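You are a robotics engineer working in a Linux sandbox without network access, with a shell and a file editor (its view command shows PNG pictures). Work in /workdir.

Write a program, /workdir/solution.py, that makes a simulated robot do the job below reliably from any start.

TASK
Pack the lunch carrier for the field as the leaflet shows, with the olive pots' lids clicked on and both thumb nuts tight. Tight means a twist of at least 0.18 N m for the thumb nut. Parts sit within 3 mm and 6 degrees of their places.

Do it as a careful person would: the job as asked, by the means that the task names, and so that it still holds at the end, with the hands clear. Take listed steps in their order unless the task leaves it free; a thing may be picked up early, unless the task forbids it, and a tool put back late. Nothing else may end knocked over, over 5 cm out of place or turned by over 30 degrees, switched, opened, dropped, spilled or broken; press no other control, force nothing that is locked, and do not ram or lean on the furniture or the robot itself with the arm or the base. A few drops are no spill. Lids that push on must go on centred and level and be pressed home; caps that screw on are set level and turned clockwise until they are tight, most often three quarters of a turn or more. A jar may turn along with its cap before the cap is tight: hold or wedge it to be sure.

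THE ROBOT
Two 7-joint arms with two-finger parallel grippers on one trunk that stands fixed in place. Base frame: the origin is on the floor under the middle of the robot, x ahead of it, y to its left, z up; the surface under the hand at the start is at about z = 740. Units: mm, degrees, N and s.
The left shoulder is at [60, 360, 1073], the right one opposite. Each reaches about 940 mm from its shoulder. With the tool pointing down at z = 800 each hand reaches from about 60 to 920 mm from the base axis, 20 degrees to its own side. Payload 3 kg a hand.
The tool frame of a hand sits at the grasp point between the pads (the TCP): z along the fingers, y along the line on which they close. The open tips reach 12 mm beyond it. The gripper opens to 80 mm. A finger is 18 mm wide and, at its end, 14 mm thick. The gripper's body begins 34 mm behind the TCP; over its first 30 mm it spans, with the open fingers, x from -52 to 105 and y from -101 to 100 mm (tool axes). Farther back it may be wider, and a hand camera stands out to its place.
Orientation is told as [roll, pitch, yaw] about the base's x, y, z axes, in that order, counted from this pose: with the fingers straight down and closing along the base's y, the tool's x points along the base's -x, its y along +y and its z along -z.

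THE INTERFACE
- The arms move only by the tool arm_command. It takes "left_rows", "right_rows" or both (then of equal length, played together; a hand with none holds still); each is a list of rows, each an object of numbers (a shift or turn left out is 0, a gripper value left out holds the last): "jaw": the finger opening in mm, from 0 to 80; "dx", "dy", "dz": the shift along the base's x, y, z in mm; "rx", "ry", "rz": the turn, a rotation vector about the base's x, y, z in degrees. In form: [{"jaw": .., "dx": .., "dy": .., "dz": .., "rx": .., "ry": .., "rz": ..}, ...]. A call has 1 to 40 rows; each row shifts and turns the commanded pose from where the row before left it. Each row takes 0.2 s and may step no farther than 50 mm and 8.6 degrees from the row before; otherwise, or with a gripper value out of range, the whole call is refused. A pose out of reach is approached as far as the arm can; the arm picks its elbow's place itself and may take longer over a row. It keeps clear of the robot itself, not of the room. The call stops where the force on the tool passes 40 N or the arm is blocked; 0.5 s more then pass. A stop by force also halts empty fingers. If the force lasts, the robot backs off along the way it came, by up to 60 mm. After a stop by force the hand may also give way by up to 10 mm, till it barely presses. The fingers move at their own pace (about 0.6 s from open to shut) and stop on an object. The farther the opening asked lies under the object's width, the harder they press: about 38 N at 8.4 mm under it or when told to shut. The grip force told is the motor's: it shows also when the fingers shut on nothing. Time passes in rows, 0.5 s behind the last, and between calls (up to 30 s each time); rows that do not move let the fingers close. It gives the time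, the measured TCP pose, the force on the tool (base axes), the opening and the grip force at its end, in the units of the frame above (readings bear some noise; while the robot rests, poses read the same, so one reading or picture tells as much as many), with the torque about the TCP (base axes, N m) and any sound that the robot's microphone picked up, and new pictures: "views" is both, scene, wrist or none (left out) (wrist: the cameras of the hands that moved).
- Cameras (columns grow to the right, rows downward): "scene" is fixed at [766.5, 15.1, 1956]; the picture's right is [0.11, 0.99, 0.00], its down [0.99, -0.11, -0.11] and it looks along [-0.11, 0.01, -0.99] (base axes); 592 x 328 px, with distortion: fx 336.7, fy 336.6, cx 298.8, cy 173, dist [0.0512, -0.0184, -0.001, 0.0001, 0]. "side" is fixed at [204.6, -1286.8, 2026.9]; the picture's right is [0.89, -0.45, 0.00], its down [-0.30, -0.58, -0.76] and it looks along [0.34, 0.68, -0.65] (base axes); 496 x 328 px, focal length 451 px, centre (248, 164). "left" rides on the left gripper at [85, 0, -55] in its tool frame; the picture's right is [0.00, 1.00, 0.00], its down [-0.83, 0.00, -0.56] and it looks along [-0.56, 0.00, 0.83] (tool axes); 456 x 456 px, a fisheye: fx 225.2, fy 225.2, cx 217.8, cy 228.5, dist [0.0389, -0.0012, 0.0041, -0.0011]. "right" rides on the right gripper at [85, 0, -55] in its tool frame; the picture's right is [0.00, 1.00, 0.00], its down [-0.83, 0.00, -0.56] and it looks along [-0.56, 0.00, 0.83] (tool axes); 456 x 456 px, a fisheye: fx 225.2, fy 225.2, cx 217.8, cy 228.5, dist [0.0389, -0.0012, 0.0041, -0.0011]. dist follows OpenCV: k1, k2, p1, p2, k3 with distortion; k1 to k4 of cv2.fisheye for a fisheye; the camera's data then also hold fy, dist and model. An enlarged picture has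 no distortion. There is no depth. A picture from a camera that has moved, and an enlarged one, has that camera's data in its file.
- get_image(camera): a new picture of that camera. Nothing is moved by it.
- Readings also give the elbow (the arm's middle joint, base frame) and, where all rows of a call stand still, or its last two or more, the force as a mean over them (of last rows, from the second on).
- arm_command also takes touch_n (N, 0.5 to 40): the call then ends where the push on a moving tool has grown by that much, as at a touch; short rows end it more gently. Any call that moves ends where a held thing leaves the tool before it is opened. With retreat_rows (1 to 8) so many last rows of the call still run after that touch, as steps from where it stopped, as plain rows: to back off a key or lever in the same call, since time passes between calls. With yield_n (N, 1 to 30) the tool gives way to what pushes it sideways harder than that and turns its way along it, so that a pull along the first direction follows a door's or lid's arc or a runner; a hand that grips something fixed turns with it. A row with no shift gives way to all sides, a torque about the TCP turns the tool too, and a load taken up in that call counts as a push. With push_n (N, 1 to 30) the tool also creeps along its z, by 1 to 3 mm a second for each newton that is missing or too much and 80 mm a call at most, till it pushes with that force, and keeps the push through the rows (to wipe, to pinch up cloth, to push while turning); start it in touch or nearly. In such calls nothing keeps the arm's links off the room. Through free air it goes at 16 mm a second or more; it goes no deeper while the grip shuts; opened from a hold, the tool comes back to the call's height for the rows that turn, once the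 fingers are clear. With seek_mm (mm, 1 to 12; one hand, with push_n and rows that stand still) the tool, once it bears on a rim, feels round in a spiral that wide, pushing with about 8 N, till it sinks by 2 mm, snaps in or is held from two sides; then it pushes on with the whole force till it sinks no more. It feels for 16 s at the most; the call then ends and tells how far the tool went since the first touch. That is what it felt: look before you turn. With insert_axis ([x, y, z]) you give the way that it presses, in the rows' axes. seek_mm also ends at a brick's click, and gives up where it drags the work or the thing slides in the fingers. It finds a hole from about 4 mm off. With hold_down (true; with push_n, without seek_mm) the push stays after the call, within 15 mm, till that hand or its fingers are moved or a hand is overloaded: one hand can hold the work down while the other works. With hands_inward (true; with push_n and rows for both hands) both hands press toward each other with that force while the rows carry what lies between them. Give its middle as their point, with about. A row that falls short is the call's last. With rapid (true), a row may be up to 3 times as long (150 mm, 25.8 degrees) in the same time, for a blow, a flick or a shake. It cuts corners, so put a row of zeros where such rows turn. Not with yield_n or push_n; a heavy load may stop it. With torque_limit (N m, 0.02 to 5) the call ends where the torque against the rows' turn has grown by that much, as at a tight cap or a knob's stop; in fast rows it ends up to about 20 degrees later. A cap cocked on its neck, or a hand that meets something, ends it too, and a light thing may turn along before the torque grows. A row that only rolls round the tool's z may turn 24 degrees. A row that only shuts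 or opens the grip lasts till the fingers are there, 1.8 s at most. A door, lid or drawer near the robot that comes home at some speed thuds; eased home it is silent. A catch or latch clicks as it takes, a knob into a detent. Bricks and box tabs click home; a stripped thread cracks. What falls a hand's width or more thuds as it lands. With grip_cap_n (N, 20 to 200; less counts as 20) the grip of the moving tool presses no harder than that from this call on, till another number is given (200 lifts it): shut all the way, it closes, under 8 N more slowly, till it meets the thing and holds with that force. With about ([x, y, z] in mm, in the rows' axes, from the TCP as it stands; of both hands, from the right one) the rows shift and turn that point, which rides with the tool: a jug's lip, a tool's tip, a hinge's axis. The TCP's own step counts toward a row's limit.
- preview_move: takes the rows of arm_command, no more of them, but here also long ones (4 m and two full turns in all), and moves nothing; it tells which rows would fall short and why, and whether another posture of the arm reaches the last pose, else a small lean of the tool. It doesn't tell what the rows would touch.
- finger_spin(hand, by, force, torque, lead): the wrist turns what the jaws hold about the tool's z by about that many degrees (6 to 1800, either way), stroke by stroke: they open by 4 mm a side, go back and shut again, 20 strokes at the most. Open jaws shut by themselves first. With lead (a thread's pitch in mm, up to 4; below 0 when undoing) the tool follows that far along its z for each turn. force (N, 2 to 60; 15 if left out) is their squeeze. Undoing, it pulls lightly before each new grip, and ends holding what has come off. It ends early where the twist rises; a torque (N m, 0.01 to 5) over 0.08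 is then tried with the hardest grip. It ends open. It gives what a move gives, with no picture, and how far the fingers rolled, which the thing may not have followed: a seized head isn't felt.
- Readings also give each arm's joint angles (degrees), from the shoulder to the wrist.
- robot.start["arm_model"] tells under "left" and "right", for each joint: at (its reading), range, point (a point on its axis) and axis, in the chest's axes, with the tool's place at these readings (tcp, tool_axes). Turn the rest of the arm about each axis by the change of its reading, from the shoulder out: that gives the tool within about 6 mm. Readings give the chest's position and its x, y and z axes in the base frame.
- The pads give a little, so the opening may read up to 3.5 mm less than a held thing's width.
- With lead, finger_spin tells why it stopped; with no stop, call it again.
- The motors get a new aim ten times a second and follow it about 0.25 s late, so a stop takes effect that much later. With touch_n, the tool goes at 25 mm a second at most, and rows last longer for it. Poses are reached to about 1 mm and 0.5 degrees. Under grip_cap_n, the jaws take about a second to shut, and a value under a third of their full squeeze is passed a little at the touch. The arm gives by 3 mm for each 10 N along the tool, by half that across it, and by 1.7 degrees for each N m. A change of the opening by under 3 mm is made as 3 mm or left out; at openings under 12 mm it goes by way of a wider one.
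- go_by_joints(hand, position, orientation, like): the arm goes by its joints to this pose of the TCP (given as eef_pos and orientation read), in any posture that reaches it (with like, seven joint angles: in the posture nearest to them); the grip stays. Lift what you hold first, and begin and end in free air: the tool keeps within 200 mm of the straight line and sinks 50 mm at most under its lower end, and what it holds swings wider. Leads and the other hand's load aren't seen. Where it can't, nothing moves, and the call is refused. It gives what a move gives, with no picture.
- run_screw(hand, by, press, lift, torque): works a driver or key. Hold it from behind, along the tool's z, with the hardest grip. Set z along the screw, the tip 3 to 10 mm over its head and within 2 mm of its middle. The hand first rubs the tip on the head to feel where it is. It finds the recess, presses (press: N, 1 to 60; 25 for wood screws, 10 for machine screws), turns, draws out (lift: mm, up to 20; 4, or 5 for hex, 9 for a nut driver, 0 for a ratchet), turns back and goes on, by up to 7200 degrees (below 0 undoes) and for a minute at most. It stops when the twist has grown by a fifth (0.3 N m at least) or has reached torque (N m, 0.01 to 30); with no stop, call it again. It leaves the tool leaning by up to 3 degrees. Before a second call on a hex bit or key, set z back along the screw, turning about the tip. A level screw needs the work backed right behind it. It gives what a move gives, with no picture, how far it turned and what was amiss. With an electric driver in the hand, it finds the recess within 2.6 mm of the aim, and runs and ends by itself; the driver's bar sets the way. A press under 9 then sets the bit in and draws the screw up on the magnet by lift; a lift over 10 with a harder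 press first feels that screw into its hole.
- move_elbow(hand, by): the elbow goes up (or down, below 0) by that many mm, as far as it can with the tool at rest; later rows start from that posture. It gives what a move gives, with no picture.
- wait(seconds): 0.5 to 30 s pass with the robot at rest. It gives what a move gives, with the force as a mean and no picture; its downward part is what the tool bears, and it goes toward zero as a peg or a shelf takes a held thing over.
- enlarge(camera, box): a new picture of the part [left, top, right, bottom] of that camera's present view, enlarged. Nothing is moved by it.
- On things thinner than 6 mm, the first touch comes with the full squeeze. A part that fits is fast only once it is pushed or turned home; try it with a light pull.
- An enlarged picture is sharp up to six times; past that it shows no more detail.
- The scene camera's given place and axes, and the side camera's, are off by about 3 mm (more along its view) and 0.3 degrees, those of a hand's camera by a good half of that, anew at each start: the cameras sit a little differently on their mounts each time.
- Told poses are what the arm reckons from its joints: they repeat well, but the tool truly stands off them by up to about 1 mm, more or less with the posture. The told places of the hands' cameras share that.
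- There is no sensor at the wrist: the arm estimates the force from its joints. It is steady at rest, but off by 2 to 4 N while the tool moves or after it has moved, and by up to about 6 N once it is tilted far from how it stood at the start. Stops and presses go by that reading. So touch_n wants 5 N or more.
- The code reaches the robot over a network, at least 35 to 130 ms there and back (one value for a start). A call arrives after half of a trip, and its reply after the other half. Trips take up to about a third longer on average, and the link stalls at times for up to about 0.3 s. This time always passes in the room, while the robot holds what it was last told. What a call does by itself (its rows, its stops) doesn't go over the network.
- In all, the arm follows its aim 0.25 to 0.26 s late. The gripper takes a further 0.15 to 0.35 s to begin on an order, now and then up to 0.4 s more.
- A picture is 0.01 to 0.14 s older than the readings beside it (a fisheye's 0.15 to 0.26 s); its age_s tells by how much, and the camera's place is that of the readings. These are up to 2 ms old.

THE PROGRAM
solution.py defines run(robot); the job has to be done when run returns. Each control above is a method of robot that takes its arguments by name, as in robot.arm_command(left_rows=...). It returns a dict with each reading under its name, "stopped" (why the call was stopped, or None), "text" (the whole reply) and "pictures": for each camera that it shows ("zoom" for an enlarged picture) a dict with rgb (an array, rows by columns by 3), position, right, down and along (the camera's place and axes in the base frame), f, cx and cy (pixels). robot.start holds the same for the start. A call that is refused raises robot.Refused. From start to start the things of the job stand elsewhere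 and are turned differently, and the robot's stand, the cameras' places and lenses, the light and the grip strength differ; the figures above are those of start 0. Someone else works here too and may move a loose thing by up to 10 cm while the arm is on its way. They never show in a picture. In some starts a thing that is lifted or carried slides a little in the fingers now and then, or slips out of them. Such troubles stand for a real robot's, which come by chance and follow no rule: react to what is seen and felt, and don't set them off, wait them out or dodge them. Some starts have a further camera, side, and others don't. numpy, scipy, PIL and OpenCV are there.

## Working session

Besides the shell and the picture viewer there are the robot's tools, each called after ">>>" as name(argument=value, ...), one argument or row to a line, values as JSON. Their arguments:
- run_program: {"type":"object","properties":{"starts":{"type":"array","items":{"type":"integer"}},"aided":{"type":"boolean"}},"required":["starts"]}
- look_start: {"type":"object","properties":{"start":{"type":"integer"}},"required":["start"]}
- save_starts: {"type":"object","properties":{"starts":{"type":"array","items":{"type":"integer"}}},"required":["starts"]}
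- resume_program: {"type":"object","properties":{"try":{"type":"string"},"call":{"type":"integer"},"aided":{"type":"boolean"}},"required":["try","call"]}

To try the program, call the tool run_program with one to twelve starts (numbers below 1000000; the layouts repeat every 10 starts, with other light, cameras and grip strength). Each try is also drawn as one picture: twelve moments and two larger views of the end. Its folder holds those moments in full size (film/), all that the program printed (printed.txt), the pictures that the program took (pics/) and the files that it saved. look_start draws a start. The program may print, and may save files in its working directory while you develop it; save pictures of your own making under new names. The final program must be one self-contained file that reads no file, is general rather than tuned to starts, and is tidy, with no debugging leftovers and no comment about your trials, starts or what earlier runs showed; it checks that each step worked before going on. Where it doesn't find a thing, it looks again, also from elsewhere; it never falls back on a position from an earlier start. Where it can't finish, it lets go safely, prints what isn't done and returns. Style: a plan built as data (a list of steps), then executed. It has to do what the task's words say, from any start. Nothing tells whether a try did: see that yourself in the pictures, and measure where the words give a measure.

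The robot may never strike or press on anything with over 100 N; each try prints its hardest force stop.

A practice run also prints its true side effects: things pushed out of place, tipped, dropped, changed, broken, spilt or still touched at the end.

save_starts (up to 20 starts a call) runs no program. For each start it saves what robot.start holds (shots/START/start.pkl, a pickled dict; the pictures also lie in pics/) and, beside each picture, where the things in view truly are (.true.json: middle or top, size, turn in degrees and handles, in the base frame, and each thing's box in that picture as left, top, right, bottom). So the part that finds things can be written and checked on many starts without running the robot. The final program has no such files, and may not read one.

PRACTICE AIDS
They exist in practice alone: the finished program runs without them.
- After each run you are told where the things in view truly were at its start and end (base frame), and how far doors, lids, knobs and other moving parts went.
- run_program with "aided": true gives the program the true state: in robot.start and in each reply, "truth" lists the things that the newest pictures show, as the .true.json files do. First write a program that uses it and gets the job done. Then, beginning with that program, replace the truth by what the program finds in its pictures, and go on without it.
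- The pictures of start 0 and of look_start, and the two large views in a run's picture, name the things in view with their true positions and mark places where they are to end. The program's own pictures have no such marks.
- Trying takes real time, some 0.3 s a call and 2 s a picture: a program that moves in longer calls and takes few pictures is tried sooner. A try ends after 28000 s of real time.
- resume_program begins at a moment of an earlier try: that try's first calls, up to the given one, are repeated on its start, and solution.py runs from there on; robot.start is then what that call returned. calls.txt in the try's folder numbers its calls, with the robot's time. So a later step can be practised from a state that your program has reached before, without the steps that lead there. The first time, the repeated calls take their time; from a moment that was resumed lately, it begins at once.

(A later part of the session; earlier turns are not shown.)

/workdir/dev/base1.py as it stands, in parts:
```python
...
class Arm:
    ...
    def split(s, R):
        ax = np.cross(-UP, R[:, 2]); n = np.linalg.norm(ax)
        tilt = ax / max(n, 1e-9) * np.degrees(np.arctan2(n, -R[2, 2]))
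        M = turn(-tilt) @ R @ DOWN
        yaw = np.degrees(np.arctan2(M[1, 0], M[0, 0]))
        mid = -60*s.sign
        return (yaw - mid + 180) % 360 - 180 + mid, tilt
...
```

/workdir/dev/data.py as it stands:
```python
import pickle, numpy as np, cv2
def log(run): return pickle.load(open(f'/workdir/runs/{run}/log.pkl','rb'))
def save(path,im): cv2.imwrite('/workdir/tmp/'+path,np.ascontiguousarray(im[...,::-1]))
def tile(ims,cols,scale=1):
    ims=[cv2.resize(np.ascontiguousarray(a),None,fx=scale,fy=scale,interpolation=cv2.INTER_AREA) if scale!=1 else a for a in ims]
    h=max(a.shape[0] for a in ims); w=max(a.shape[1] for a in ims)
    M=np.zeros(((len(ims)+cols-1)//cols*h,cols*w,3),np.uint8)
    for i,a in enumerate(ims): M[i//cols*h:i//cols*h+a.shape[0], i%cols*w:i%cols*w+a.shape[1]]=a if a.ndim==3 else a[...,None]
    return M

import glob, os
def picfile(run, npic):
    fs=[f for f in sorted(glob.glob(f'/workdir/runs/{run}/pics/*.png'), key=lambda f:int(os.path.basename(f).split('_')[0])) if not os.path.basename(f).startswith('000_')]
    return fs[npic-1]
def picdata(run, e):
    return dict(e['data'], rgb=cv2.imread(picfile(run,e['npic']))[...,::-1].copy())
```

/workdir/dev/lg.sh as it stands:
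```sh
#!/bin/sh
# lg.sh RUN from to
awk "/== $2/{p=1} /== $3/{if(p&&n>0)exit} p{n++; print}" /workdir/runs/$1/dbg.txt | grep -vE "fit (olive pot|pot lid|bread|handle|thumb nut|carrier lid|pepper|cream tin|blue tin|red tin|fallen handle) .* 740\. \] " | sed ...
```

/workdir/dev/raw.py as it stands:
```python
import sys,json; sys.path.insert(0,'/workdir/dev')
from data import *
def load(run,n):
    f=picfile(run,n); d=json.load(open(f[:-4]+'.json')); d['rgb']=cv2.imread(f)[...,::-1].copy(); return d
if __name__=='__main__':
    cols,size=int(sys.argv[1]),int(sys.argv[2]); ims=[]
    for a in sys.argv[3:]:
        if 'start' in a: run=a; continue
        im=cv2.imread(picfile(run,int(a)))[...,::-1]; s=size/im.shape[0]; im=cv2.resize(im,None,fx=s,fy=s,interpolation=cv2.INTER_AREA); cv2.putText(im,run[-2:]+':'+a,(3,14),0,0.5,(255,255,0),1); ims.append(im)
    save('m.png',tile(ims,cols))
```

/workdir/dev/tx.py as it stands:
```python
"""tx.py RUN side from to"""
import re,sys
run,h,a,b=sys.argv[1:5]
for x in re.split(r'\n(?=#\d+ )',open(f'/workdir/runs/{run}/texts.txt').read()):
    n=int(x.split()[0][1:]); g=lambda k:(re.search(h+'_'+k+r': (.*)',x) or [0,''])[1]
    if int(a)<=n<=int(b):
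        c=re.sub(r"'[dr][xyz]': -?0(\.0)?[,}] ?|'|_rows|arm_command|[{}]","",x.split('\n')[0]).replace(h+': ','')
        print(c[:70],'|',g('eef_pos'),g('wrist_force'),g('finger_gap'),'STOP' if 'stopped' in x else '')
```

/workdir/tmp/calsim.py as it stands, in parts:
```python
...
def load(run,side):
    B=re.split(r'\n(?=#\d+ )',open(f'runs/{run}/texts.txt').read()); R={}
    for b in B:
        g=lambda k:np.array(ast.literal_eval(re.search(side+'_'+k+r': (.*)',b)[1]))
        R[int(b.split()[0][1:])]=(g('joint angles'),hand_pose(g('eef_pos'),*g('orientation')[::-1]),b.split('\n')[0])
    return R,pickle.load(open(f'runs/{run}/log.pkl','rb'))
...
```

>>> run_program(
  starts=[77,85,88,89,90,91,92,93,94,95,96,97],
)

```text
start 77: the program ran to its end; ended at 1883 s after 759 calls; force stops 0; side effects: none; picture: runs/043_start77/film.png
truly, at the start (base frame, mm): carrier frame middle [810.0, 20.0, 835.0], turned -90.0 degrees; red lunch tin middle [826.0, 219.0, 767.0], turned -89.0 degrees; stuffed pepper middle [625.0, 384.0, 759.0], turned -108.0 degrees; stuffed pepper middle [616.0, 295.0, 759.0], turned -65.0 degrees; stuffed pepper middle [632.0, 211.0, 759.0], turned -38.0 degrees; stuffed pepper middle [588.0, 98.0, 759.0], turned -7.0 degrees; blue lunch tin middle [830.0, -180.0, 767.0], turned -90.0 degrees; olive pot middle [626.0, -202.0, 754.0], turned -94.0 degrees; olive pot middle [700.0, -191.0, 754.0], turned -84.0 degrees; cream lunch tin middle [836.0, 402.0, 767.0], turned -6.0 degrees; sesame bread ring middle [617.0, -82.0, 752.0], turned -108.0 degrees; carrier lid middle [819.0, -391.0, 751.0], turned -98.0 degrees; carrier handle middle [700.0, 151.0, 761.0], turned -89.0 degrees; olive pot lid middle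 [620.0, -291.0, 745.0], turned -92.0 degrees; olive pot lid middle [700.0, -280.0, 745.0], turned -90.0 degrees; thumb nut middle [654.0, -414.0, 746.0], turned -87.0 degrees
truly, at the end (base frame, mm): carrier frame middle [781.0, 4.0, 835.0], turned -89.0 degrees; red lunch tin middle [780.0, 4.0, 772.0], turned -89.0 degrees; stuffed pepper middle [752.0, 29.0, 771.0], turned -136.0 degrees; stuffed pepper middle [755.0, -23.0, 771.0], turned -88.0 degrees; stuffed pepper middle [805.0, 31.0, 771.0], turned -46.0 degrees; stuffed pepper middle [806.0, -21.0, 771.0], turned -11.0 degrees; blue lunch tin middle [780.0, 4.0, 822.0], turned -89.0 degrees; olive pot middle [781.0, -27.0, 816.0], turned -88.0 degrees; olive pot middle [779.0, 35.0, 816.0], turned -62.0 degrees; cream lunch tin middle [781.0, 3.0, 872.0], turned -89.0 degrees; sesame bread ring middle [781.0, 3.0, 864.0], turned -106.0 degrees; carrier lid middle [781.0, 3.0, 906.0], turned -56.0 degrees; carrier handle middle [781.0, 3.0, 938.0], turned -89.0 degrees; olive pot lid middle [781.0, -27.0, 828.0], turned -76.0 degrees; olive pot lid middle [779.0, 35.0, 828.0], turned -69.0 degrees; thumb nut middle [782.0, -75.0, 928.0], turned -67.0 degrees

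calls 759 real 2001 clock 1882.8

start 85: the program ran to its end; ended at 2229 s after 1053 calls; force stops 0; side effects: none; picture: runs/043_start85/film.png
truly, at the start (base frame, mm): carrier frame middle [810.0, 20.0, 835.0], turned -90.0 degrees; red lunch tin middle [846.0, 258.0, 767.0], turned -85.0 degrees; stuffed pepper middle [630.0, 368.0, 759.0], turned -96.0 degrees; stuffed pepper middle [600.0, 299.0, 759.0], turned -102.0 degrees; stuffed pepper middle [692.0, 299.0, 759.0], turned -72.0 degrees; stuffed pepper middle [630.0, 137.0, 759.0], turned -48.0 degrees; blue lunch tin middle [848.0, -185.0, 767.0], turned -88.0 degrees; olive pot middle [631.0, -198.0, 754.0], turned -91.0 degrees; olive pot middle [732.0, -204.0, 754.0], turned -107.0 degrees; cream lunch tin middle [789.0, 454.0, 767.0], turned 10.0 degrees; sesame bread ring middle [660.0, -50.0, 752.0], turned -105.0 degrees; carrier lid middle [802.0, -393.0, 751.0], turned -89.0 degrees; carrier handle middle [700.0, 131.0, 761.0], turned -81.0 degrees; olive pot lid middle [599.0, -290.0, 745.0], turned -99.0 degrees; olive pot lid middle [688.0, -298.0, 745.0], turned -89.0 degrees; thumb nut middle [635.0, -412.0, 746.0], turned -109.0 degrees
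truly, at the end (base frame, mm): carrier frame middle [763.0, 3.0, 835.0], turned -86.0 degrees; red lunch tin middle [762.0, 2.0, 772.0], turned -86.0 degrees; stuffed pepper middle [738.0, -25.0, 771.0], turned -122.0 degrees; stuffed pepper middle [791.0, -21.0, 771.0], turned -54.0 degrees; blue lunch tin middle [763.0, 2.0, 822.0], turned -86.0 degrees; olive pot middle [771.0, -31.0, 826.0], turned -88.0 degrees; olive pot middle [762.0, 33.0, 816.0], turned -87.0 degrees; cream lunch tin middle [789.0, 454.0, 767.0], turned 10.0 degrees; sesame bread ring middle [633.0, -86.0, 752.0], turned -104.0 degrees; carrier lid middle [802.0, -393.0, 751.0], turned -89.0 degrees; carrier handle middle [740.0, 202.0, 761.0], turned 0.0 degrees; olive pot lid middle [599.0, -290.0, 745.0], turned -99.0 degrees; olive pot lid middle [688.0, -298.0, 745.0], turned -89.0 degrees; thumb nut middle [635.0, -412.0, 746.0], turned -109.0 degrees; thumb nut middle [620.0, -353.0, 746.0], turned -85.0 degrees
e pot is to be found
put right pot: no olive pot is to be found
gave up on: put right pot
Not done: put right pot; put left pot's lid; press left pot's lid; put right pot's lid; press right pot's lid;
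calls 1053 real 1938 clock 2228.7

start 88: the program ran to its end; ended at 1940 s after 810 calls; force stops 0; side effects: none; picture: runs/043_start88/film.png
truly, at the start (base frame, mm): carrier frame middle [810.0, 20.0, 835.0], turned -90.0 degrees; red lunch tin middle [850.0, 239.0, 767.0], turned -105.0 degrees; stuffed pepper middle [581.0, 349.0, 759.0], turned -68.0 degrees; stuffed pepper middle [685.0, 327.0, 759.0], turned -92.0 degrees; stuffed pepper middle [642.0, 201.0, 759.0], turned -18.0 degrees; stuffed pepper middle [656.0, 118.0, 759.0], turned -3.0 degrees; blue lunch tin middle [815.0, -180.0, 767.0], turned -90.0 degrees; olive pot middle [620.0, -189.0, 754.0], turned -116.0 degrees; olive pot middle [693.0, -177.0, 754.0], turned -92.0 degrees; cream lunch tin middle [854.0, 439.0, 767.0], turned -1.0 degrees; sesame bread ring middle [630.0, -59.0, 752.0], turned -105.0 degrees; carrier lid middle [812.0, -395.0, 751.0], turned -92.0 degrees; carrier handle middle [707.0, 122.0, 761.0], turned -91.0 degrees; olive pot lid middle [584.0, -268.0, 745.0], turned -89.0 degrees; olive pot lid middle [675.0, -272.0, 745.0], turned -81.0 degrees; thumb nut middle [604.0, -370.0, 746.0], turned -114.0 degrees
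truly, at the end (base frame, mm): carrier frame middle [783.0, 4.0, 835.0], turned -90.0 degrees; red lunch tin middle [783.0, 4.0, 772.0], turned -90.0 degrees; stuffed pepper middle [757.0, 29.0, 771.0], turned -93.0 degrees; stuffed pepper middle [757.0, -22.0, 771.0], turned -123.0 degrees; stuffed pepper middle [809.0, 31.0, 771.0], turned -28.0 degrees; stuffed pepper middle [810.0, -22.0, 771.0], turned -8.0 degrees; blue lunch tin middle [784.0, 4.0, 822.0], turned -90.0 degrees; olive pot middle [784.0, -27.0, 816.0], turned -111.0 degrees; olive pot middle [785.0, 35.0, 816.0], turned -47.0 degrees; cream lunch tin middle [784.0, 4.0, 872.0], turned -90.0 degrees; sesame bread ring middle [785.0, 5.0, 864.0], turned -66.0 degrees; carrier lid middle [784.0, 4.0, 906.0], turned -53.0 degrees; carrier handle middle [783.0, 4.0, 938.0], turned -90.0 degrees; olive pot lid middle [784.0, -27.0, 828.0], turned -78.0 degrees; olive pot lid middle [785.0, 35.0, 828.0], turned -60.0 degrees; thumb nut middle [783.0, 83.0, 928.0], turned -89.0 degrees
put blue tin: the blue tin has been moved
calls 810 real 2052 clock 1939.7

start 89: the program ran to its end; ended at 2032 s after 870 calls; force stops 0; side effects: none; picture: runs/043_start89/film.png
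truly, at the start (base frame, mm): carrier frame middle [824.0, 20.0, 835.0], turned -91.0 degrees; red lunch tin middle [830.0, 220.0, 767.0], turned -90.0 degrees; stuffed pepper middle [616.0, 360.0, 759.0], turned -78.0 degrees; stuffed pepper middle [586.0, 289.0, 759.0], turned -58.0 degrees; stuffed pepper middle [587.0, 206.0, 759.0], turned -29.0 degrees; stuffed pepper middle [592.0, 106.0, 759.0], turned -55.0 degrees; blue lunch tin middle [823.0, -191.0, 767.0], turned -92.0 degrees; olive pot middle [594.0, -184.0, 754.0], turned -66.0 degrees; olive pot middle [687.0, -193.0, 754.0], turned -96.0 degrees; cream lunch tin middle [847.0, 437.0, 767.0], turned 34.0 degrees; sesame bread ring middle [661.0, -37.0, 752.0], turned -75.0 degrees; carrier lid middle [842.0, -400.0, 751.0], turned -83.0 degrees; carrier handle middle [694.0, 163.0, 761.0], turned -77.0 degrees; olive pot lid middle [600.0, -293.0, 745.0], turned -57.0 degrees; olive pot lid middle [692.0, -267.0, 745.0], turned -93.0 degrees; thumb nut middle [645.0, -375.0, 746.0], turned -105.0 degrees
truly, at the end (base frame, mm): carrier frame middle [784.0, 5.0, 835.0], turned -90.0 degrees; red lunch tin middle [784.0, 5.0, 772.0], turned -90.0 degrees; stuffed pepper middle [759.0, 31.0, 771.0], turned -109.0 degrees; stuffed pepper middle [758.0, -21.0, 771.0], turned -83.0 degrees; stuffed pepper middle [810.0, 32.0, 771.0], turned -40.0 degrees; stuffed pepper middle [810.0, -22.0, 771.0], turned -61.0 degrees; blue lunch tin middle [784.0, 5.0, 822.0], turned -90.0 degrees; olive pot middle [784.0, -27.0, 816.0], turned -62.0 degrees; olive pot middle [784.0, 36.0, 816.0], turned -86.0 degrees; cream lunch tin middle [785.0, 5.0, 872.0], turned -90.0 degrees; sesame bread ring middle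 [786.0, 5.0, 864.0], turned -86.0 degrees; carrier lid middle [784.0, 4.0, 906.0], turned -48.0 degrees; carrier handle middle [784.0, 4.0, 938.0], turned -91.0 degrees; olive pot lid middle [784.0, -27.0, 828.0], turned -42.0 degrees; olive pot lid middle [784.0, 36.0, 828.0], turned -71.0 degrees; thumb nut middle [784.0, -74.0, 928.0], turned -91.0 degrees

calls 870 real 2138 clock 2032.2

start 90: the program ran to its end; ended at 1957 s after 845 calls; force stops 0; side effects: none; picture: runs/043_start90/film.png
truly, at the start (base frame, mm): carrier frame middle [810.0, 20.0, 835.0], turned -90.0 degrees; red lunch tin middle [911.0, 245.0, 767.0], turned -75.0 degrees; stuffed pepper middle [596.0, 341.0, 759.0], turned -81.0 degrees; stuffed pepper middle [594.0, 273.0, 759.0], turned -66.0 degrees; stuffed pepper middle [615.0, 200.0, 759.0], turned -50.0 degrees; stuffed pepper middle [697.0, 73.0, 759.0], turned -11.0 degrees; blue lunch tin middle [819.0, -183.0, 767.0], turned -94.0 degrees; olive pot middle [623.0, -159.0, 754.0], turned -91.0 degrees; olive pot middle [705.0, -142.0, 754.0], turned -98.0 degrees; cream lunch tin middle [784.0, 453.0, 767.0], turned 1.0 degrees; sesame bread ring middle [639.0, -29.0, 752.0], turned -78.0 degrees; carrier lid middle [821.0, -373.0, 751.0], turned -99.0 degrees; carrier handle middle [741.0, 219.0, 761.0], turned -64.0 degrees; olive pot lid middle [605.0, -294.0, 745.0], turned -93.0 degrees; olive pot lid middle [688.0, -289.0, 745.0], turned -112.0 degrees; thumb nut middle [607.0, -391.0, 746.0], turned -78.0 degrees
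truly, at the end (base frame, mm): carrier frame middle [778.0, 2.0, 835.0], turned -90.0 degrees; red lunch tin middle [778.0, 2.0, 772.0], turned -89.0 degrees; stuffed pepper middle [752.0, 28.0, 771.0], turned -104.0 degrees; stuffed pepper middle [752.0, -25.0, 771.0], turned -85.0 degrees; stuffed pepper middle [804.0, 28.0, 771.0], turned -59.0 degrees; stuffed pepper middle [805.0, -23.0, 771.0], turned -55.0 degrees; blue lunch tin middle [778.0, 2.0, 822.0], turned -89.0 degrees; olive pot middle [779.0, -30.0, 816.0], turned -86.0 degrees; olive pot middle [778.0, 34.0, 816.0], turned -86.0 degrees; cream lunch tin middle [779.0, 2.0, 872.0], turned -89.0 degrees; sesame bread ring middle [779.0, 1.0, 864.0], turned -47.0 degrees; carrier lid middle [780.0, 1.0, 906.0], turned -59.0 degrees; carrier handle middle [779.0, 2.0, 938.0], turned -90.0 degrees; olive pot lid middle [779.0, -30.0, 828.0], turned -72.0 degrees; olive pot lid middle [778.0, 34.0, 828.0], turned -89.0 degrees; thumb nut middle [779.0, -77.0, 928.0], turned -62.0 degrees
slide red tin: the bread has been moved
calls 845 real 2063 clock 1957.4

start 91: the program ran to its end; ended at 2083 s after 933 calls; force stops 0; side effects: none; picture: runs/043_start91/film.png
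truly, at the start (base frame, mm): carrier frame middle [792.0, 19.0, 835.0], turned -90.0 degrees; red lunch tin middle [891.0, 228.0, 767.0], turned -90.0 degrees; stuffed pepper middle [709.0, 301.0, 759.0], turned -55.0 degrees; stuffed pepper middle [635.0, 285.0, 759.0], turned -104.0 degrees; stuffed pepper middle [582.0, 211.0, 759.0], turned -40.0 degrees; stuffed pepper middle [634.0, 97.0, 759.0], turned -32.0 degrees; blue lunch tin middle [819.0, -190.0, 767.0], turned -90.0 degrees; olive pot middle [635.0, -177.0, 754.0], turned -87.0 degrees; olive pot middle [704.0, -181.0, 754.0], turned -94.0 degrees; cream lunch tin middle [806.0, 446.0, 767.0], turned 20.0 degrees; sesame bread ring middle [646.0, -71.0, 752.0], turned -86.0 degrees; carrier lid middle [854.0, -396.0, 751.0], turned -79.0 degrees; carrier handle middle [700.0, 140.0, 761.0], turned -90.0 degrees; olive pot lid middle [611.0, -271.0, 745.0], turned -55.0 degrees; olive pot lid middle [703.0, -259.0, 745.0], turned -94.0 degrees; thumb nut middle [607.0, -344.0, 746.0], turned -110.0 degrees
truly, at the end (base frame, mm): carrier frame middle [778.0, 2.0, 835.0], turned -84.0 degrees; red lunch tin middle [778.0, 2.0, 772.0], turned -84.0 degrees; stuffed pepper middle [756.0, -27.0, 771.0], turned -88.0 degrees; stuffed pepper middle [749.0, 24.0, 771.0], turned -123.0 degrees; stuffed pepper middle [803.0, 31.0, 771.0], turned -48.0 degrees; stuffed pepper middle [809.0, -21.0, 771.0], turned -35.0 degrees; blue lunch tin middle [778.0, 2.0, 822.0], turned -84.0 degrees; olive pot middle [782.0, -29.0, 816.0], turned -82.0 degrees; olive pot middle [775.0, 33.0, 816.0], turned -105.0 degrees; cream lunch tin middle [779.0, 2.0, 872.0], turned -84.0 degrees; sesame bread ring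 middle [778.0, 2.0, 864.0], turned -94.0 degrees; carrier lid middle [780.0, 3.0, 906.0], turned -38.0 degrees; carrier handle middle [778.0, 2.0, 938.0], turned -84.0 degrees; olive pot lid middle [782.0, -29.0, 828.0], turned -40.0 degrees; olive pot lid middle [775.0, 33.0, 828.0], turned -74.0 degrees; thumb nut middle [786.0, -77.0, 928.0], turned -101.0 degrees
put red tin: the red tin has left the fingers
put left pot: the olive pot doesn't go into its seat
calls 933 real 2169 clock 2082.9

start 92: the program ran to its end; ended at 1984 s after 826 calls; force stops 1, the hardest at 40 N; side effects: none; picture: runs/043_start92/film.png
truly, at the start (base frame, mm): carrier frame middle [810.0, 20.0, 835.0], turned -90.0 degrees; red lunch tin middle [852.0, 233.0, 767.0], turned -81.0 degrees; stuffed pepper middle [609.0, 353.0, 759.0], turned -105.0 degrees; stuffed pepper middle [620.0, 273.0, 759.0], turned -85.0 degrees; stuffed pepper middle [611.0, 205.0, 759.0], turned -53.0 degrees; stuffed pepper middle [591.0, 97.0, 759.0], turned -62.0 degrees; blue lunch tin middle [821.0, -187.0, 767.0], turned -95.0 degrees; olive pot middle [598.0, -140.0, 754.0], turned -92.0 degrees; olive pot middle [667.0, -187.0, 754.0], turned -102.0 degrees; cream lunch tin middle [800.0, 452.0, 767.0], turned 24.0 degrees; sesame bread ring middle [618.0, -17.0, 752.0], turned -77.0 degrees; carrier lid middle [832.0, -388.0, 751.0], turned -102.0 degrees; carrier handle middle [710.0, 165.0, 761.0], turned -95.0 degrees; olive pot lid middle [585.0, -273.0, 745.0], turned -94.0 degrees; olive pot lid middle [667.0, -280.0, 745.0], turned -76.0 degrees; thumb nut middle [614.0, -369.0, 746.0], turned -107.0 degrees
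truly, at the end (base frame, mm): carrier frame middle [777.0, 4.0, 835.0], turned -86.0 degrees; red lunch tin middle [777.0, 4.0, 772.0], turned -86.0 degrees; stuffed pepper middle [750.0, 27.0, 771.0], turned -131.0 degrees; stuffed pepper middle [753.0, -23.0, 771.0], turned -105.0 degrees; stuffed pepper middle [802.0, 32.0, 771.0], turned -59.0 degrees; stuffed pepper middle [805.0, -20.0, 771.0], turned -63.0 degrees; blue lunch tin middle [778.0, 4.0, 822.0], turned -86.0 degrees; olive pot middle [779.0, -27.0, 816.0], turned -88.0 degrees; olive pot middle [775.0, 36.0, 816.0], turned -88.0 degrees; cream lunch tin middle [778.0, 4.0, 872.0], turned -86.0 degrees; sesame bread ring middle [778.0, 5.0, 864.0], turned -63.0 degrees; carrier lid middle [778.0, 4.0, 906.0], turned -59.0 degrees; carrier handle middle [778.0, 4.0, 938.0], turned -86.0 degrees; olive pot lid middle [779.0, -27.0, 828.0], turned -80.0 degrees; olive pot lid middle [775.0, 36.0, 828.0], turned -71.0 degrees; thumb nut middle [783.0, -75.0, 928.0], turned -104.0 degrees
n: the red tin has been moved
put blue tin: stopped in row 1 (right hand): the force on the tool passed its limit at 40 N (the readings are 
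centre left pot's lid: the pot had been pushed off its seat
calls 826 real 2043 clock 1983.7

start 93: the program ran to its end; ended at 1922 s after 785 calls; force stops 0; side effects: none; picture: runs/043_start93/film.png
truly, at the start (base frame, mm): carrier frame middle [810.0, 20.0, 835.0], turned -90.0 degrees; red lunch tin middle [816.0, 222.0, 767.0], turned -88.0 degrees; stuffed pepper middle [666.0, 391.0, 759.0], turned -69.0 degrees; stuffed pepper middle [604.0, 282.0, 759.0], turned -31.0 degrees; stuffed pepper middle [696.0, 285.0, 759.0], turned -55.0 degrees; stuffed pepper middle [610.0, 135.0, 759.0], turned -61.0 degrees; blue lunch tin middle [819.0, -182.0, 767.0], turned -88.0 degrees; olive pot middle [620.0, -208.0, 754.0], turned -96.0 degrees; olive pot middle [697.0, -189.0, 754.0], turned -96.0 degrees; cream lunch tin middle [815.0, 455.0, 767.0], turned 8.0 degrees; sesame bread ring middle [658.0, -61.0, 752.0], turned -60.0 degrees; carrier lid middle [838.0, -392.0, 751.0], turned -87.0 degrees; carrier handle middle [683.0, 135.0, 761.0], turned -95.0 degrees; olive pot lid middle [603.0, -310.0, 745.0], turned -98.0 degrees; olive pot lid middle [684.0, -292.0, 745.0], turned -83.0 degrees; thumb nut middle [637.0, -426.0, 746.0], turned -122.0 degrees
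truly, at the end (base frame, mm): carrier frame middle [781.0, 6.0, 835.0], turned -86.0 degrees; red lunch tin middle [781.0, 6.0, 772.0], turned -86.0 degrees; stuffed pepper middle [754.0, 30.0, 771.0], turned -94.0 degrees; stuffed pepper middle [757.0, -22.0, 771.0], turned -51.0 degrees; stuffed pepper middle [806.0, 35.0, 771.0], turned -71.0 degrees; stuffed pepper middle [810.0, -17.0, 771.0], turned -67.0 degrees; blue lunch tin middle [782.0, 6.0, 822.0], turned -86.0 degrees; olive pot middle [784.0, -26.0, 816.0], turned -86.0 degrees; olive pot middle [780.0, 37.0, 816.0], turned -82.0 degrees; cream lunch tin middle [782.0, 6.0, 872.0], turned -86.0 degrees; sesame bread ring middle [783.0, 5.0, 864.0], turned -62.0 degrees; carrier lid middle [783.0, 6.0, 906.0], turned -43.0 degrees; carrier handle middle [782.0, 6.0, 938.0], turned -86.0 degrees; olive pot lid middle [784.0, -26.0, 828.0], turned -79.0 degrees; olive pot lid middle [780.0, 37.0, 828.0], turned -57.0 degrees; thumb nut middle [786.0, -73.0, 928.0], turned -96.0 degrees
slide red tin: the bread has been moved
calls 785 real 2085 clock 1921.5

start 94: the program ran to its end; ended at 2006 s after 838 calls; force stops 0; side effects: none; picture: runs/043_start94/film.png
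truly, at the start (base frame, mm): carrier frame middle [811.0, 20.0, 835.0], turned -92.0 degrees; red lunch tin middle [803.0, 230.0, 767.0], turned -89.0 degrees; stuffed pepper middle [644.0, 360.0, 759.0], turned -63.0 degrees; stuffed pepper middle [606.0, 291.0, 759.0], turned -78.0 degrees; stuffed pepper middle [624.0, 222.0, 759.0], turned -23.0 degrees; stuffed pepper middle [606.0, 144.0, 759.0], turned -30.0 degrees; blue lunch tin middle [819.0, -191.0, 767.0], turned -88.0 degrees; olive pot middle [601.0, -173.0, 754.0], turned -62.0 degrees; olive pot middle [700.0, -204.0, 754.0], turned -83.0 degrees; cream lunch tin middle [797.0, 435.0, 767.0], turned -16.0 degrees; sesame bread ring middle [654.0, -45.0, 752.0], turned -117.0 degrees; carrier lid middle [819.0, -373.0, 751.0], turned -88.0 degrees; carrier handle middle [687.0, 176.0, 761.0], turned -93.0 degrees; olive pot lid middle [592.0, -314.0, 745.0], turned -94.0 degrees; olive pot lid middle [703.0, -291.0, 745.0], turned -93.0 degrees; thumb nut middle [715.0, -421.0, 746.0], turned -88.0 degrees
truly, at the end (base frame, mm): carrier frame middle [777.0, 3.0, 835.0], turned -89.0 degrees; red lunch tin middle [776.0, 3.0, 772.0], turned -88.0 degrees; stuffed pepper middle [749.0, 29.0, 771.0], turned -86.0 degrees; stuffed pepper middle [752.0, -23.0, 771.0], turned -97.0 degrees; stuffed pepper middle [802.0, 30.0, 771.0], turned -28.0 degrees; stuffed pepper middle [802.0, -21.0, 771.0], turned -34.0 degrees; blue lunch tin middle [776.0, 3.0, 822.0], turned -88.0 degrees; olive pot middle [778.0, -28.0, 816.0], turned -51.0 degrees; olive pot middle [776.0, 35.0, 816.0], turned -67.0 degrees; cream lunch tin middle [777.0, 4.0, 872.0], turned -88.0 degrees; sesame bread ring middle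 [777.0, 4.0, 864.0], turned -112.0 degrees; carrier lid middle [778.0, 3.0, 906.0], turned -41.0 degrees; carrier handle middle [777.0, 3.0, 938.0], turned -89.0 degrees; olive pot lid middle [778.0, -28.0, 828.0], turned -72.0 degrees; olive pot lid middle [776.0, 35.0, 828.0], turned -66.0 degrees; thumb nut middle [778.0, -76.0, 928.0], turned -69.0 degrees
put far left pepper: the pepper has been moved
calls 838 real 2113 clock 2006.1

start 95: the program ran to its end; ended at 2187 s after 916 calls; force stops 0; side effects: none; picture: runs/043_start95/film.png
truly, at the start (base frame, mm): carrier frame middle [810.0, 20.0, 835.0], turned -90.0 degrees; red lunch tin middle [846.0, 258.0, 767.0], turned -85.0 degrees; stuffed pepper middle [630.0, 368.0, 759.0], turned -96.0 degrees; stuffed pepper middle [600.0, 299.0, 759.0], turned -102.0 degrees; stuffed pepper middle [692.0, 299.0, 759.0], turned -72.0 degrees; stuffed pepper middle [630.0, 137.0, 759.0], turned -48.0 degrees; blue lunch tin middle [848.0, -185.0, 767.0], turned -88.0 degrees; olive pot middle [631.0, -198.0, 754.0], turned -91.0 degrees; olive pot middle [732.0, -204.0, 754.0], turned -107.0 degrees; cream lunch tin middle [789.0, 454.0, 767.0], turned 10.0 degrees; sesame bread ring middle [660.0, -50.0, 752.0], turned -105.0 degrees; carrier lid middle [802.0, -393.0, 751.0], turned -89.0 degrees; carrier handle middle [700.0, 131.0, 761.0], turned -81.0 degrees; olive pot lid middle [599.0, -290.0, 745.0], turned -99.0 degrees; olive pot lid middle [688.0, -298.0, 745.0], turned -89.0 degrees; thumb nut middle [635.0, -412.0, 746.0], turned -109.0 degrees
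truly, at the end (base frame, mm): carrier frame middle [780.0, 5.0, 835.0], turned -87.0 degrees; red lunch tin middle [780.0, 4.0, 772.0], turned -87.0 degrees; stuffed pepper middle [753.0, 29.0, 771.0], turned -123.0 degrees; stuffed pepper middle [756.0, -22.0, 771.0], turned -124.0 degrees; stuffed pepper middle [804.0, 31.0, 771.0], turned -88.0 degrees; stuffed pepper middle [807.0, -21.0, 771.0], turned -55.0 degrees; blue lunch tin middle [781.0, 5.0, 822.0], turned -87.0 degrees; olive pot middle [783.0, -27.0, 816.0], turned -83.0 degrees; olive pot middle [779.0, 36.0, 816.0], turned -88.0 degrees; cream lunch tin middle [781.0, 5.0, 872.0], turned -87.0 degrees; sesame bread ring middle [780.0, 5.0, 864.0], turned -116.0 degrees; carrier lid middle [781.0, 5.0, 906.0], turned -46.0 degrees; carrier handle middle [780.0, 4.0, 938.0], turned 93.0 degrees; olive pot lid middle [783.0, -27.0, 828.0], turned -81.0 degrees; olive pot lid middle [779.0, 36.0, 828.0], turned -65.0 degrees; thumb nut middle [784.0, -74.0, 928.0], turned -95.0 degrees
put blue tin: the blue tin has been moved
put handle: the handle has left the fingers
calls 916 real 2228 clock 2186.5

start 96: the program ran to its end; ended at 1888 s after 785 calls; force stops 0; side effects: none; picture: runs/043_start96/film.png
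truly, at the start (base frame, mm): carrier frame middle [810.0, 20.0, 835.0], turned -90.0 degrees; red lunch tin middle [823.0, 232.0, 767.0], turned -88.0 degrees; stuffed pepper middle [689.0, 281.0, 759.0], turned -82.0 degrees; stuffed pepper middle [598.0, 270.0, 759.0], turned -71.0 degrees; stuffed pepper middle [592.0, 199.0, 759.0], turned -43.0 degrees; stuffed pepper middle [601.0, 98.0, 759.0], turned -9.0 degrees; blue lunch tin middle [851.0, -192.0, 767.0], turned -89.0 degrees; olive pot middle [604.0, -209.0, 754.0], turned -86.0 degrees; olive pot middle [700.0, -206.0, 754.0], turned -87.0 degrees; cream lunch tin middle [859.0, 417.0, 767.0], turned 3.0 degrees; sesame bread ring middle [634.0, -65.0, 752.0], turned -72.0 degrees; carrier lid middle [824.0, -415.0, 751.0], turned -99.0 degrees; carrier handle middle [699.0, 127.0, 761.0], turned -78.0 degrees; olive pot lid middle [615.0, -280.0, 745.0], turned -90.0 degrees; olive pot lid middle [704.0, -290.0, 745.0], turned -83.0 degrees; thumb nut middle [696.0, -414.0, 746.0], turned -97.0 degrees
truly, at the end (base frame, mm): carrier frame middle [779.0, 4.0, 835.0], turned -86.0 degrees; red lunch tin middle [778.0, 4.0, 772.0], turned -86.0 degrees; stuffed pepper middle [751.0, 28.0, 771.0], turned -87.0 degrees; stuffed pepper middle [803.0, 32.0, 771.0], turned -49.0 degrees; stuffed pepper middle [807.0, -21.0, 771.0], turned -10.0 degrees; blue lunch tin middle [779.0, 4.0, 822.0], turned -86.0 degrees; olive pot middle [782.0, -27.0, 816.0], turned -77.0 degrees; olive pot middle [776.0, 35.0, 816.0], turned -68.0 degrees; cream lunch tin middle [779.0, 4.0, 872.0], turned -86.0 degrees; sesame bread ring middle [780.0, 4.0, 864.0], turned -73.0 degrees; carrier lid middle [780.0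, 4.0, 906.0], turned -54.0 degrees; carrier handle middle [779.0, 4.0, 938.0], turned -86.0 degrees; olive pot lid middle [782.0, -27.0, 828.0], turned -71.0 degrees; olive pot lid middle [776.0, 35.0, 828.0], turned -58.0 degrees; thumb nut middle [784.0, -75.0, 928.0], turned -82.0 degrees; thumb nut middle [773.0, 83.0, 928.0], turned -51.0 degrees

calls 785 real 2021 clock 1888.3

start 97: the program ran to its end; ended at 1890 s after 777 calls; force stops 0; side effects: none; picture: runs/043_start97/film.png
truly, at the start (base frame, mm): carrier frame middle [810.0, 20.0, 835.0], turned -90.0 degrees; red lunch tin middle [826.0, 219.0, 767.0], turned -89.0 degrees; stuffed pepper middle [625.0, 384.0, 759.0], turned -108.0 degrees; stuffed pepper middle [616.0, 295.0, 759.0], turned -65.0 degrees; stuffed pepper middle [632.0, 211.0, 759.0], turned -38.0 degrees; stuffed pepper middle [588.0, 98.0, 759.0], turned -7.0 degrees; blue lunch tin middle [830.0, -180.0, 767.0], turned -90.0 degrees; olive pot middle [626.0, -202.0, 754.0], turned -94.0 degrees; olive pot middle [700.0, -191.0, 754.0], turned -84.0 degrees; cream lunch tin middle [836.0, 402.0, 767.0], turned -6.0 degrees; sesame bread ring middle [617.0, -82.0, 752.0], turned -108.0 degrees; carrier lid middle [819.0, -391.0, 751.0], turned -98.0 degrees; carrier handle middle [700.0, 151.0, 761.0], turned -89.0 degrees; olive pot lid middle [620.0, -291.0, 745.0], turned -92.0 degrees; olive pot lid middle [700.0, -280.0, 745.0], turned -90.0 degrees; thumb nut middle [654.0, -414.0, 746.0], turned -87.0 degrees
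truly, at the end (base frame, mm): carrier frame middle [776.0, 4.0, 835.0], turned -83.0 degrees; red lunch tin middle [776.0, 4.0, 772.0], turned -82.0 degrees; stuffed pepper middle [746.0, 26.0, 771.0], turned -134.0 degrees; stuffed pepper middle [753.0, -27.0, 771.0], turned -82.0 degrees; stuffed pepper middle [798.0, 33.0, 771.0], turned -45.0 degrees; stuffed pepper middle [806.0, -18.0, 771.0], turned -3.0 degrees; blue lunch tin middle [777.0, 4.0, 822.0], turned -82.0 degrees; olive pot middle [781.0, -27.0, 816.0], turned -82.0 degrees; olive pot middle [771.0, 35.0, 816.0], turned -96.0 degrees; cream lunch tin middle [777.0, 4.0, 872.0], turned -83.0 degrees; sesame bread ring middle [777.0, 4.0, 864.0], turned -105.0 degrees; carrier lid middle [777.0, 4.0, 906.0], turned -55.0 degrees; carrier handle middle [776.0, 3.0, 938.0], turned -83.0 degrees; olive pot lid middle [781.0, -27.0, 828.0], turned -69.0 degrees; olive pot lid middle [771.0, 35.0, 828.0], turned -68.0 degrees; thumb nut middle [786.0, -75.0, 928.0], turned -67.0 degrees
put left pot's lid: the pot lid has been moved
calls 777 real 1993 clock 1889.7
```

```bash
cd /workdir; mkdir -p tmp/src_043; cp src/* tmp/src_043/; dev/lg.sh 043_start85 "put right pot" "zzz" 170 | head -60; echo; dev/lg.sh 043_start92 "put blue tin" "put left pot" 200 | head -40
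```

```text
== put right pot (call 396)
 #398 p92 fit blue tin 0.85 at [762.2 3.1 795. ] yaw -86.0 d [ 0.03 -0.24]
 grip olive pot [([-76.0, -10.0, 0.0], 1.9), ([-85.0, -10.0, 0.0], 39.3)]
 carry olive pot cpu 0.1 40 40 40 60 60 60 60 80 126 126 126 126 136 136
 stop: 16 d): the held thing left the tool; the commanded pose is now [[762.8, -20.4, 908.5]] [[0.1, -0.7, -1.3]]
put right pot: the olive pot has left the fingers
 #440 p106 fit carrier lid 0.81 at [ 799. -394. 740.] yaw 0.0 d [ 3.86 -1.15]
 #456 p113 pair olive pot 0.15 at [728.7 44.5 793. ] yaw -86.0 d [-4.45 8.94 -8.96]
 #456 p113 pair olive pot 0.19 at [747.3 27.4 787.8] yaw -86.0 d [ 13.92 6.31 -14.21]
 #456 p113 pair olive pot 0.36 at [758.8 29.4 778.3] yaw -86.0 d [12.75 17.97 -1.66]
 #456 p113 pair olive pot 0.80 at [761.5 32.7 801.3] yaw -86.0 d [ 9.65 0.89 -0.72]
 #456 p113 pair olive pot 0.80 at [761.6 32.8 801.3] yaw -86.0 d [-10.43 0.95 -0.75]
 #460 p115 pair olive pot 0.27 at [755.3 -12.6 809.4] yaw -87.8 d [ -2.05 -0.41 6.31 -15.83 20.1 ]
 #460 p115 pair olive pot 0.30 at [757.7 -20.3 805.4] yaw -84.2 d [ 3.65 1.01 -1.15 3.32 -13.07]
 #460 p115 pair olive pot 0.31 at [757.4 -23.7 806.9] yaw -82.7 d [ 0.67 -0.36 1.58 -1.85 -6.5 ]
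 #462 p116 fit blue tin 0.83 at [763.1 1.6 795. ] yaw -86.0 d [1.59 0.73]
 #464 p117 fit stud 0.54 at [757.2 81. 740. ] yaw -86.0 d [ 0.12 -0.02]
 #466 p118 fit stud 0.52 at [768.1 -76.4 740. ] yaw -86.0 d [-0.08 -0.18]
 #481 p124 fit bread 0.61 at [633. -86. 740.] yaw 0.0 d [-0.65 -9.42]
put right pot: no olive pot is to be found
 #550 p152 pair olive pot 0.16 at [722.9 29.7 802.3] yaw -86.0 d [9.91 2.24 0.35]
 #550 p152 pair olive pot 0.17 at [722.3 30.7 797. ] yaw -86.0 d [ 8.91 1.75 17.01]
 #550 p152 pair olive pot 0.21 at [748.5 27.8 782.9] yaw -86.0 d [13.66 7.6 2.92]
 #550 p152 pair olive pot 0.79 at [761.6 32.5 802.2] yaw -86.0 d [9.88 1.06 0.15]
 #554 p154 pair olive pot 0.21 at [769.8 -20.2 798.1] yaw -82.7 d [ 0.47 -0.02 10.86 19.41 15.93]
 #554 p154 pair olive pot 0.28 at [768.7 -26.4 789.5] yaw -85.3 d [ 5.2 -3.88 -5.82 -0.36 -7.48]
 #554 p154 pair olive pot 0.26 at [770.1 -26.2 791.6] yaw -84.4 d [0.38 0.15 1.35 4.76 2.14]
 #556 p155 fit blue tin 0.82 at [762.8 1.6 795. ] yaw -86.0 d [-0.04 -0.28]
 #561 p157 fit handle 0.69 at [740. 202. 740.] yaw 0.1 d [0.4 0.57 0.12]
put right pot: no olive pot is to be found
 #641 p189 pair olive pot 0.14 at [723.9 25.5 814.9] yaw -86.0 d [14.24 2.89 12.94]
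 #641 p189 pair olive pot 0.15 at [717.5 47.3 787.6] yaw -86.0 d [-8.01 -1.89 7.55]
 #641 p189 pair olive pot 0.21 at [745. 38.7 802.5] yaw -86.0 d [2.45 4.92 0.5 ]
 #641 p189 pair olive pot 0.31 at [755.5 32.8 773.3] yaw -86.0 d [ 9.15 14.94 -6.68]
 #641 p189 pair olive pot 0.79 at [761.4 32.9 801.2] yaw -86.0 d [ 9.38 0.91 -0.76]
 #645 p191 pair olive pot 0.25 at [765. -29.4 798.2] yaw -85.2 d [ 2.37 1.14 4.36 2.09 -9.52]
 #645 p191 pair olive pot 0.26 at [766.8 -31.9 792.2] yaw -85.0 d [ 1.06 -1.49 -6.59 7.34 -1.42]
 #645 p191 pair olive pot 0.29 at [769. -32.9 794.1] yaw -86.1 d [-0.42 0.05 1.06 5.98 -5.14]
 #647 p192 fit blue tin 0.82 at [763.2 1.4 795. ] yaw -86.0 d [0.25 0.37]
put right pot: no olive pot is to be found
 #706 p215 fit pot lid 0.74 at [ 686. -298. 740.] yaw 0.0 d [1.29 0.26]
 #708 p216 fit cream tin 0.18 at [ 763. -361. 740.] yaw -3.8 d [ 2.29 -0.26 -3.81]
 #732 p226 pair olive pot 0.17 at [728.6 44.3 793.3] yaw -86.0 d [-4.17 8.98 -8.66]
 #732 p226 pair olive pot 0.17 at [728.6 44.3 793.3] yaw -86.0 d [-4.19 8.9 13.3 ]
 #732 p226 pair olive pot 0.21 at [753.8 42.2 803.7] yaw -86.0 d [-0.38 13.89 1.71]
 #732 p226 pair olive pot 0.30 at [755.5 33.3 770.3] yaw -86.0 d [ 8.64 15.05 -9.69]
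 #732 p226 pair olive pot 0.80 at [761.6 32.9 801.2] yaw -86.0 d [ 9.45 1.03 -0.76]
 #732 p226 pair olive pot 0.80 at [761.6 32.9 801.3] yaw -86.0 d [-10.52 1.02 -0.68]
 #736 p228 pair olive pot 0.29 at [769.9 -33.3 792.2] yaw -90.1 d [ 6.27 -1.49 -11.31 21.38 -15.92]
 #736 p228 pair olive pot 0.32 at [771.7 -30.4 793.4] yaw -86.2 d [ 1.15 -0.62 0.53 7.77 9.41]
 #736 p228 pair olive pot 0.34 at [771.6 -32.3 795.5] yaw -90.1 d [-1.15 1.5 1.52 -2.1 -8.21]
 #738 p229 fit blue tin 0.83 at [763.1 1.7 795. ] yaw -86.0 d [-0.28 0. ]
put right pot: no olive pot is to be found
 #819 p261 fit thumb nut 0.76 at [ 620. -352. 740.] yaw 0.0 d [-2.59 -0.73]
 #823 p263 pair olive pot 0.16 at [723.9 24.5 816.4] yaw -86.0 d [15.25 2.89 14.41]
 #823 p263 pair olive pot 0.18 at [729. 45.1 792.4] yaw -86.0 d [-4.99 9.38 12.39]
 #823 p263 pair olive pot 0.20 at [747.5 27.3 787.5] yaw -86.0 d [ 14.08 6.57 -14.5 ]
 #823 p263 pair olive pot 0.21 at [747.2 29.3 784.6] yaw -86.0 d [12.01 6.5 4.61]
 #823 p263 pair olive pot 0.78 at [761.8 33. 801.2] yaw -86.0 d [ 9.33 1.24 -0.78]
 #827 p265 pair olive pot 0.50 at [769.1 20.1 803.1] yaw -89.5 d [ 11.66 -11.93 8.29 13.35 -28.78]

== put blue tin (call 252)
 #255 p73 fit stud 0.51 at [759.9 83.2 740. ] yaw -87.1 d [-0.42 0.67]
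 #257 p74 fit stud 0.50 at [768. -74.3 740. ] yaw -87.1 d [-0.67 0.94]
 grip blue tin [([116.0, -0.0, 0.0], 15.1), ([108.0, -0.0, -0.0], 39.8)]
 stop: 1 ): the force on the tool passed its limit at 40 N (the readi [[760.2, -206.2, 788.3]] [[0.9, 0.1, 0.7]]
put blue tin: 1 ): the force on the tool passed its limit at 40 N (the readings are from after the stop); the commanded pose is now the measured one
 #273 p78 fit stud 0.53 at [760. 83.5 740. ] yaw -87.0 d [-0.14 0.1 ]
 #275 p79 fit stud 0.54 at [768. -74.6 740. ] yaw -87.0 d [ 0.18 -0.07]
 grip blue tin [([116.0, -0.0, 0.0], 15.1), ([109.0, -0.0, -0.0], 39.4)]
 carry blue tin cpu 0.0 18 208 208 208 208 208 208 208 208
 stop: 12 touch [[707.1, -23.0, 843.7]] [[-0.9, 0.8, 1.4]]
 lowered: left 0.5 side [0.12 0.37] F [-0.9 0.8 1.4] gap 4.6
 #302 p83 fit blue tin 0.85 at [764.2 3.3 795. ] yaw -87.1 d [1.11 0.14]
```

```bash
cd /workdir && cat > tmp/yaw.py <<'E'
import pickle,glob,sys,numpy as np
for f in sorted(x for a in sys.argv[1:] for x in glob.glob(f'/workdir/runs/{a}*/snaps.pkl')):
    S=pickle.load(open(f,'rb')); last=None; out=[]
    for s in S[1:]:
        P=np.array(s['state']['packed']['frame'][1]['pose'][1]); y=np.degrees(np.arctan2(P[1,0],P[0,0]))
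        if last and (abs(y-last[0])>1 or (np.hypot(*(P[:2,3]-last[2]))>2.5 and 'slide' not in last[1])): out.append(f"{last[1]} {y-last[0]:+.1f}/{np.hypot(*(P[:2,3]-last[2])):.0f}")
        last=(y,s['step'],P[:2,3])
    print(f.split('/')[3],'; '.join(out))
E
python3 tmp/yaw.py 037 043
```

```text
037_start24 slide red tin +1.3/52; put right nut +0.5/3
037_start51 put red tin -0.1/5; slide red tin +3.5/33; put right nut -0.2/3
037_start52 slide red tin +2.2/53; put right nut +0.1/3
037_start54 put right nut +0.8/4
037_start68 slide red tin +2.6/51
037_start69 slide red tin +2.4/64; slide cream tin -1.7/19
037_start70 slide red tin +1.5/51; slide cream tin -1.6/14
037_start71 slide red tin +1.4/34; slide cream tin -1.7/16; put right nut -1.2/2
037_start72 put red tin -0.1/3; slide red tin +1.4/52; put right nut +0.1/3
037_start73 slide red tin +1.2/53; slide cream tin +1.1/17; put right nut -1.4/3
037_start74 
037_start75 slide red tin +1.6/51; put right nut +1.2/3
043_start77 put red tin -0.2/3; slide red tin +2.0/53; put right nut +1.0/3
043_start85 slide red tin +4.0/50
043_start88 slide red tin +1.8/50
043_start89 slide red tin +3.1/65; slide cream tin -2.4/21
043_start90 put red tin -0.2/3
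043_start91 put red tin +4.0/6; slide red tin +2.8/31; put right nut +0.4/3
043_start92 put red tin +0.0/3; slide red tin +3.1/48
043_start93 put red tin +0.1/3; slide red tin +2.8/51
043_start94 put right nut +1.9/4
043_start95 put red tin +0.1/3; slide red tin +2.8/50
043_start96 put red tin -0.1/3; slide red tin +2.9/52
043_start97 slide red tin +3.7/50; slide cream tin +1.1/13; put right nut +2.5/4
```

```bash
cd /workdir && python3 dev/tx.py 043_start92 right 262 270; grep -A12 "^#268 " runs/043_start92/texts.txt | cut -c1-200 | head -8; grep "#26[0-9] p" runs/043_start92/dbg.txt | cut -c1-120; python3 dev/raw.py 3 440 043_start85 112 113 115
```

```text
#262  (1, , 20.0) | [760.4, -206.8, 957.8] [-0.4, 0.3, 1.3] 19.9 
#263  (30, dx: -0.3, dy: 0.2, dz: -139.2, rx: -0.2, ry: 0.1, rz: -0.1, | [760.0, -206.8, 817.9] [-1.5, -0.2, 0.7] 19.9 
#265  (8, dx: 0.2, dy: 0.3, dz: -29.4, rx: 0.3, rz: -0.1, None), touch | [760.0, -207.2, 788.6] [0.3, 0.3, 1.4] 19.9 
#266  (3, dx: 0.2, dy: 0.7, dz: -0.1, rx: -0.2, rz: -0.1, None) | [760.3, -205.9, 788.5] [1.0, -0.9, 0.5] 19.9 
#267  (3, dx: -0.1, dy: -0.6, rx: 0.2, ry: -0.1, rz: -0.1, None) | [760.2, -207.1, 788.8] [1.1, 0.1, 0.3] 19.9 
#268  (3, dy: 0.6, dz: -0.3, rz: 0.2, None) | [760.5, -205.9, 788.4] [0.9, 0.0, 0.2] 19.9 
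#269  (1, , 0.0), grip_cap_n: 200 | [760.2, -206.2, 788.3] [0.9, 0.1, 0.7] 5.0 STOP
#270  (5, dz: 50.0, , None) | [760.2, -206.0, 838.6] [-1.0, 1.0, -1.9] 5.0 
#268 arm_command {'right_rows': (3, {'dx': 0.0, 'dy': 0.6, 'dz': -0.3, 'rx': -0.0, 'ry': -0.0, 'rz': 0.2}, None)}
    clock: 542.9
    left_eef_pos: [671.4, 481.0, 1060.5]
    left_orientation: [-0.3, 0.1, 0.1]
    left_wrist_force: [0.3, -0.3, -1.3]
    left_mean force: [0.42, -0.29, -1.3]
    left_ft_torque: [-0.1, -0.02, 0.01]
    left_finger_gap: 42.7
  #260 p76 fit blue tin 0.79 at [ 820.3 -187.   740. ] yaw 84.9 d [-0.19 -0.3  -0.  ]
  #264 p77 fit blue tin 0.52 at [ 820.5 -187.9  740. ] yaw 85.0 d [-0.92 -0.24  0.08]
```

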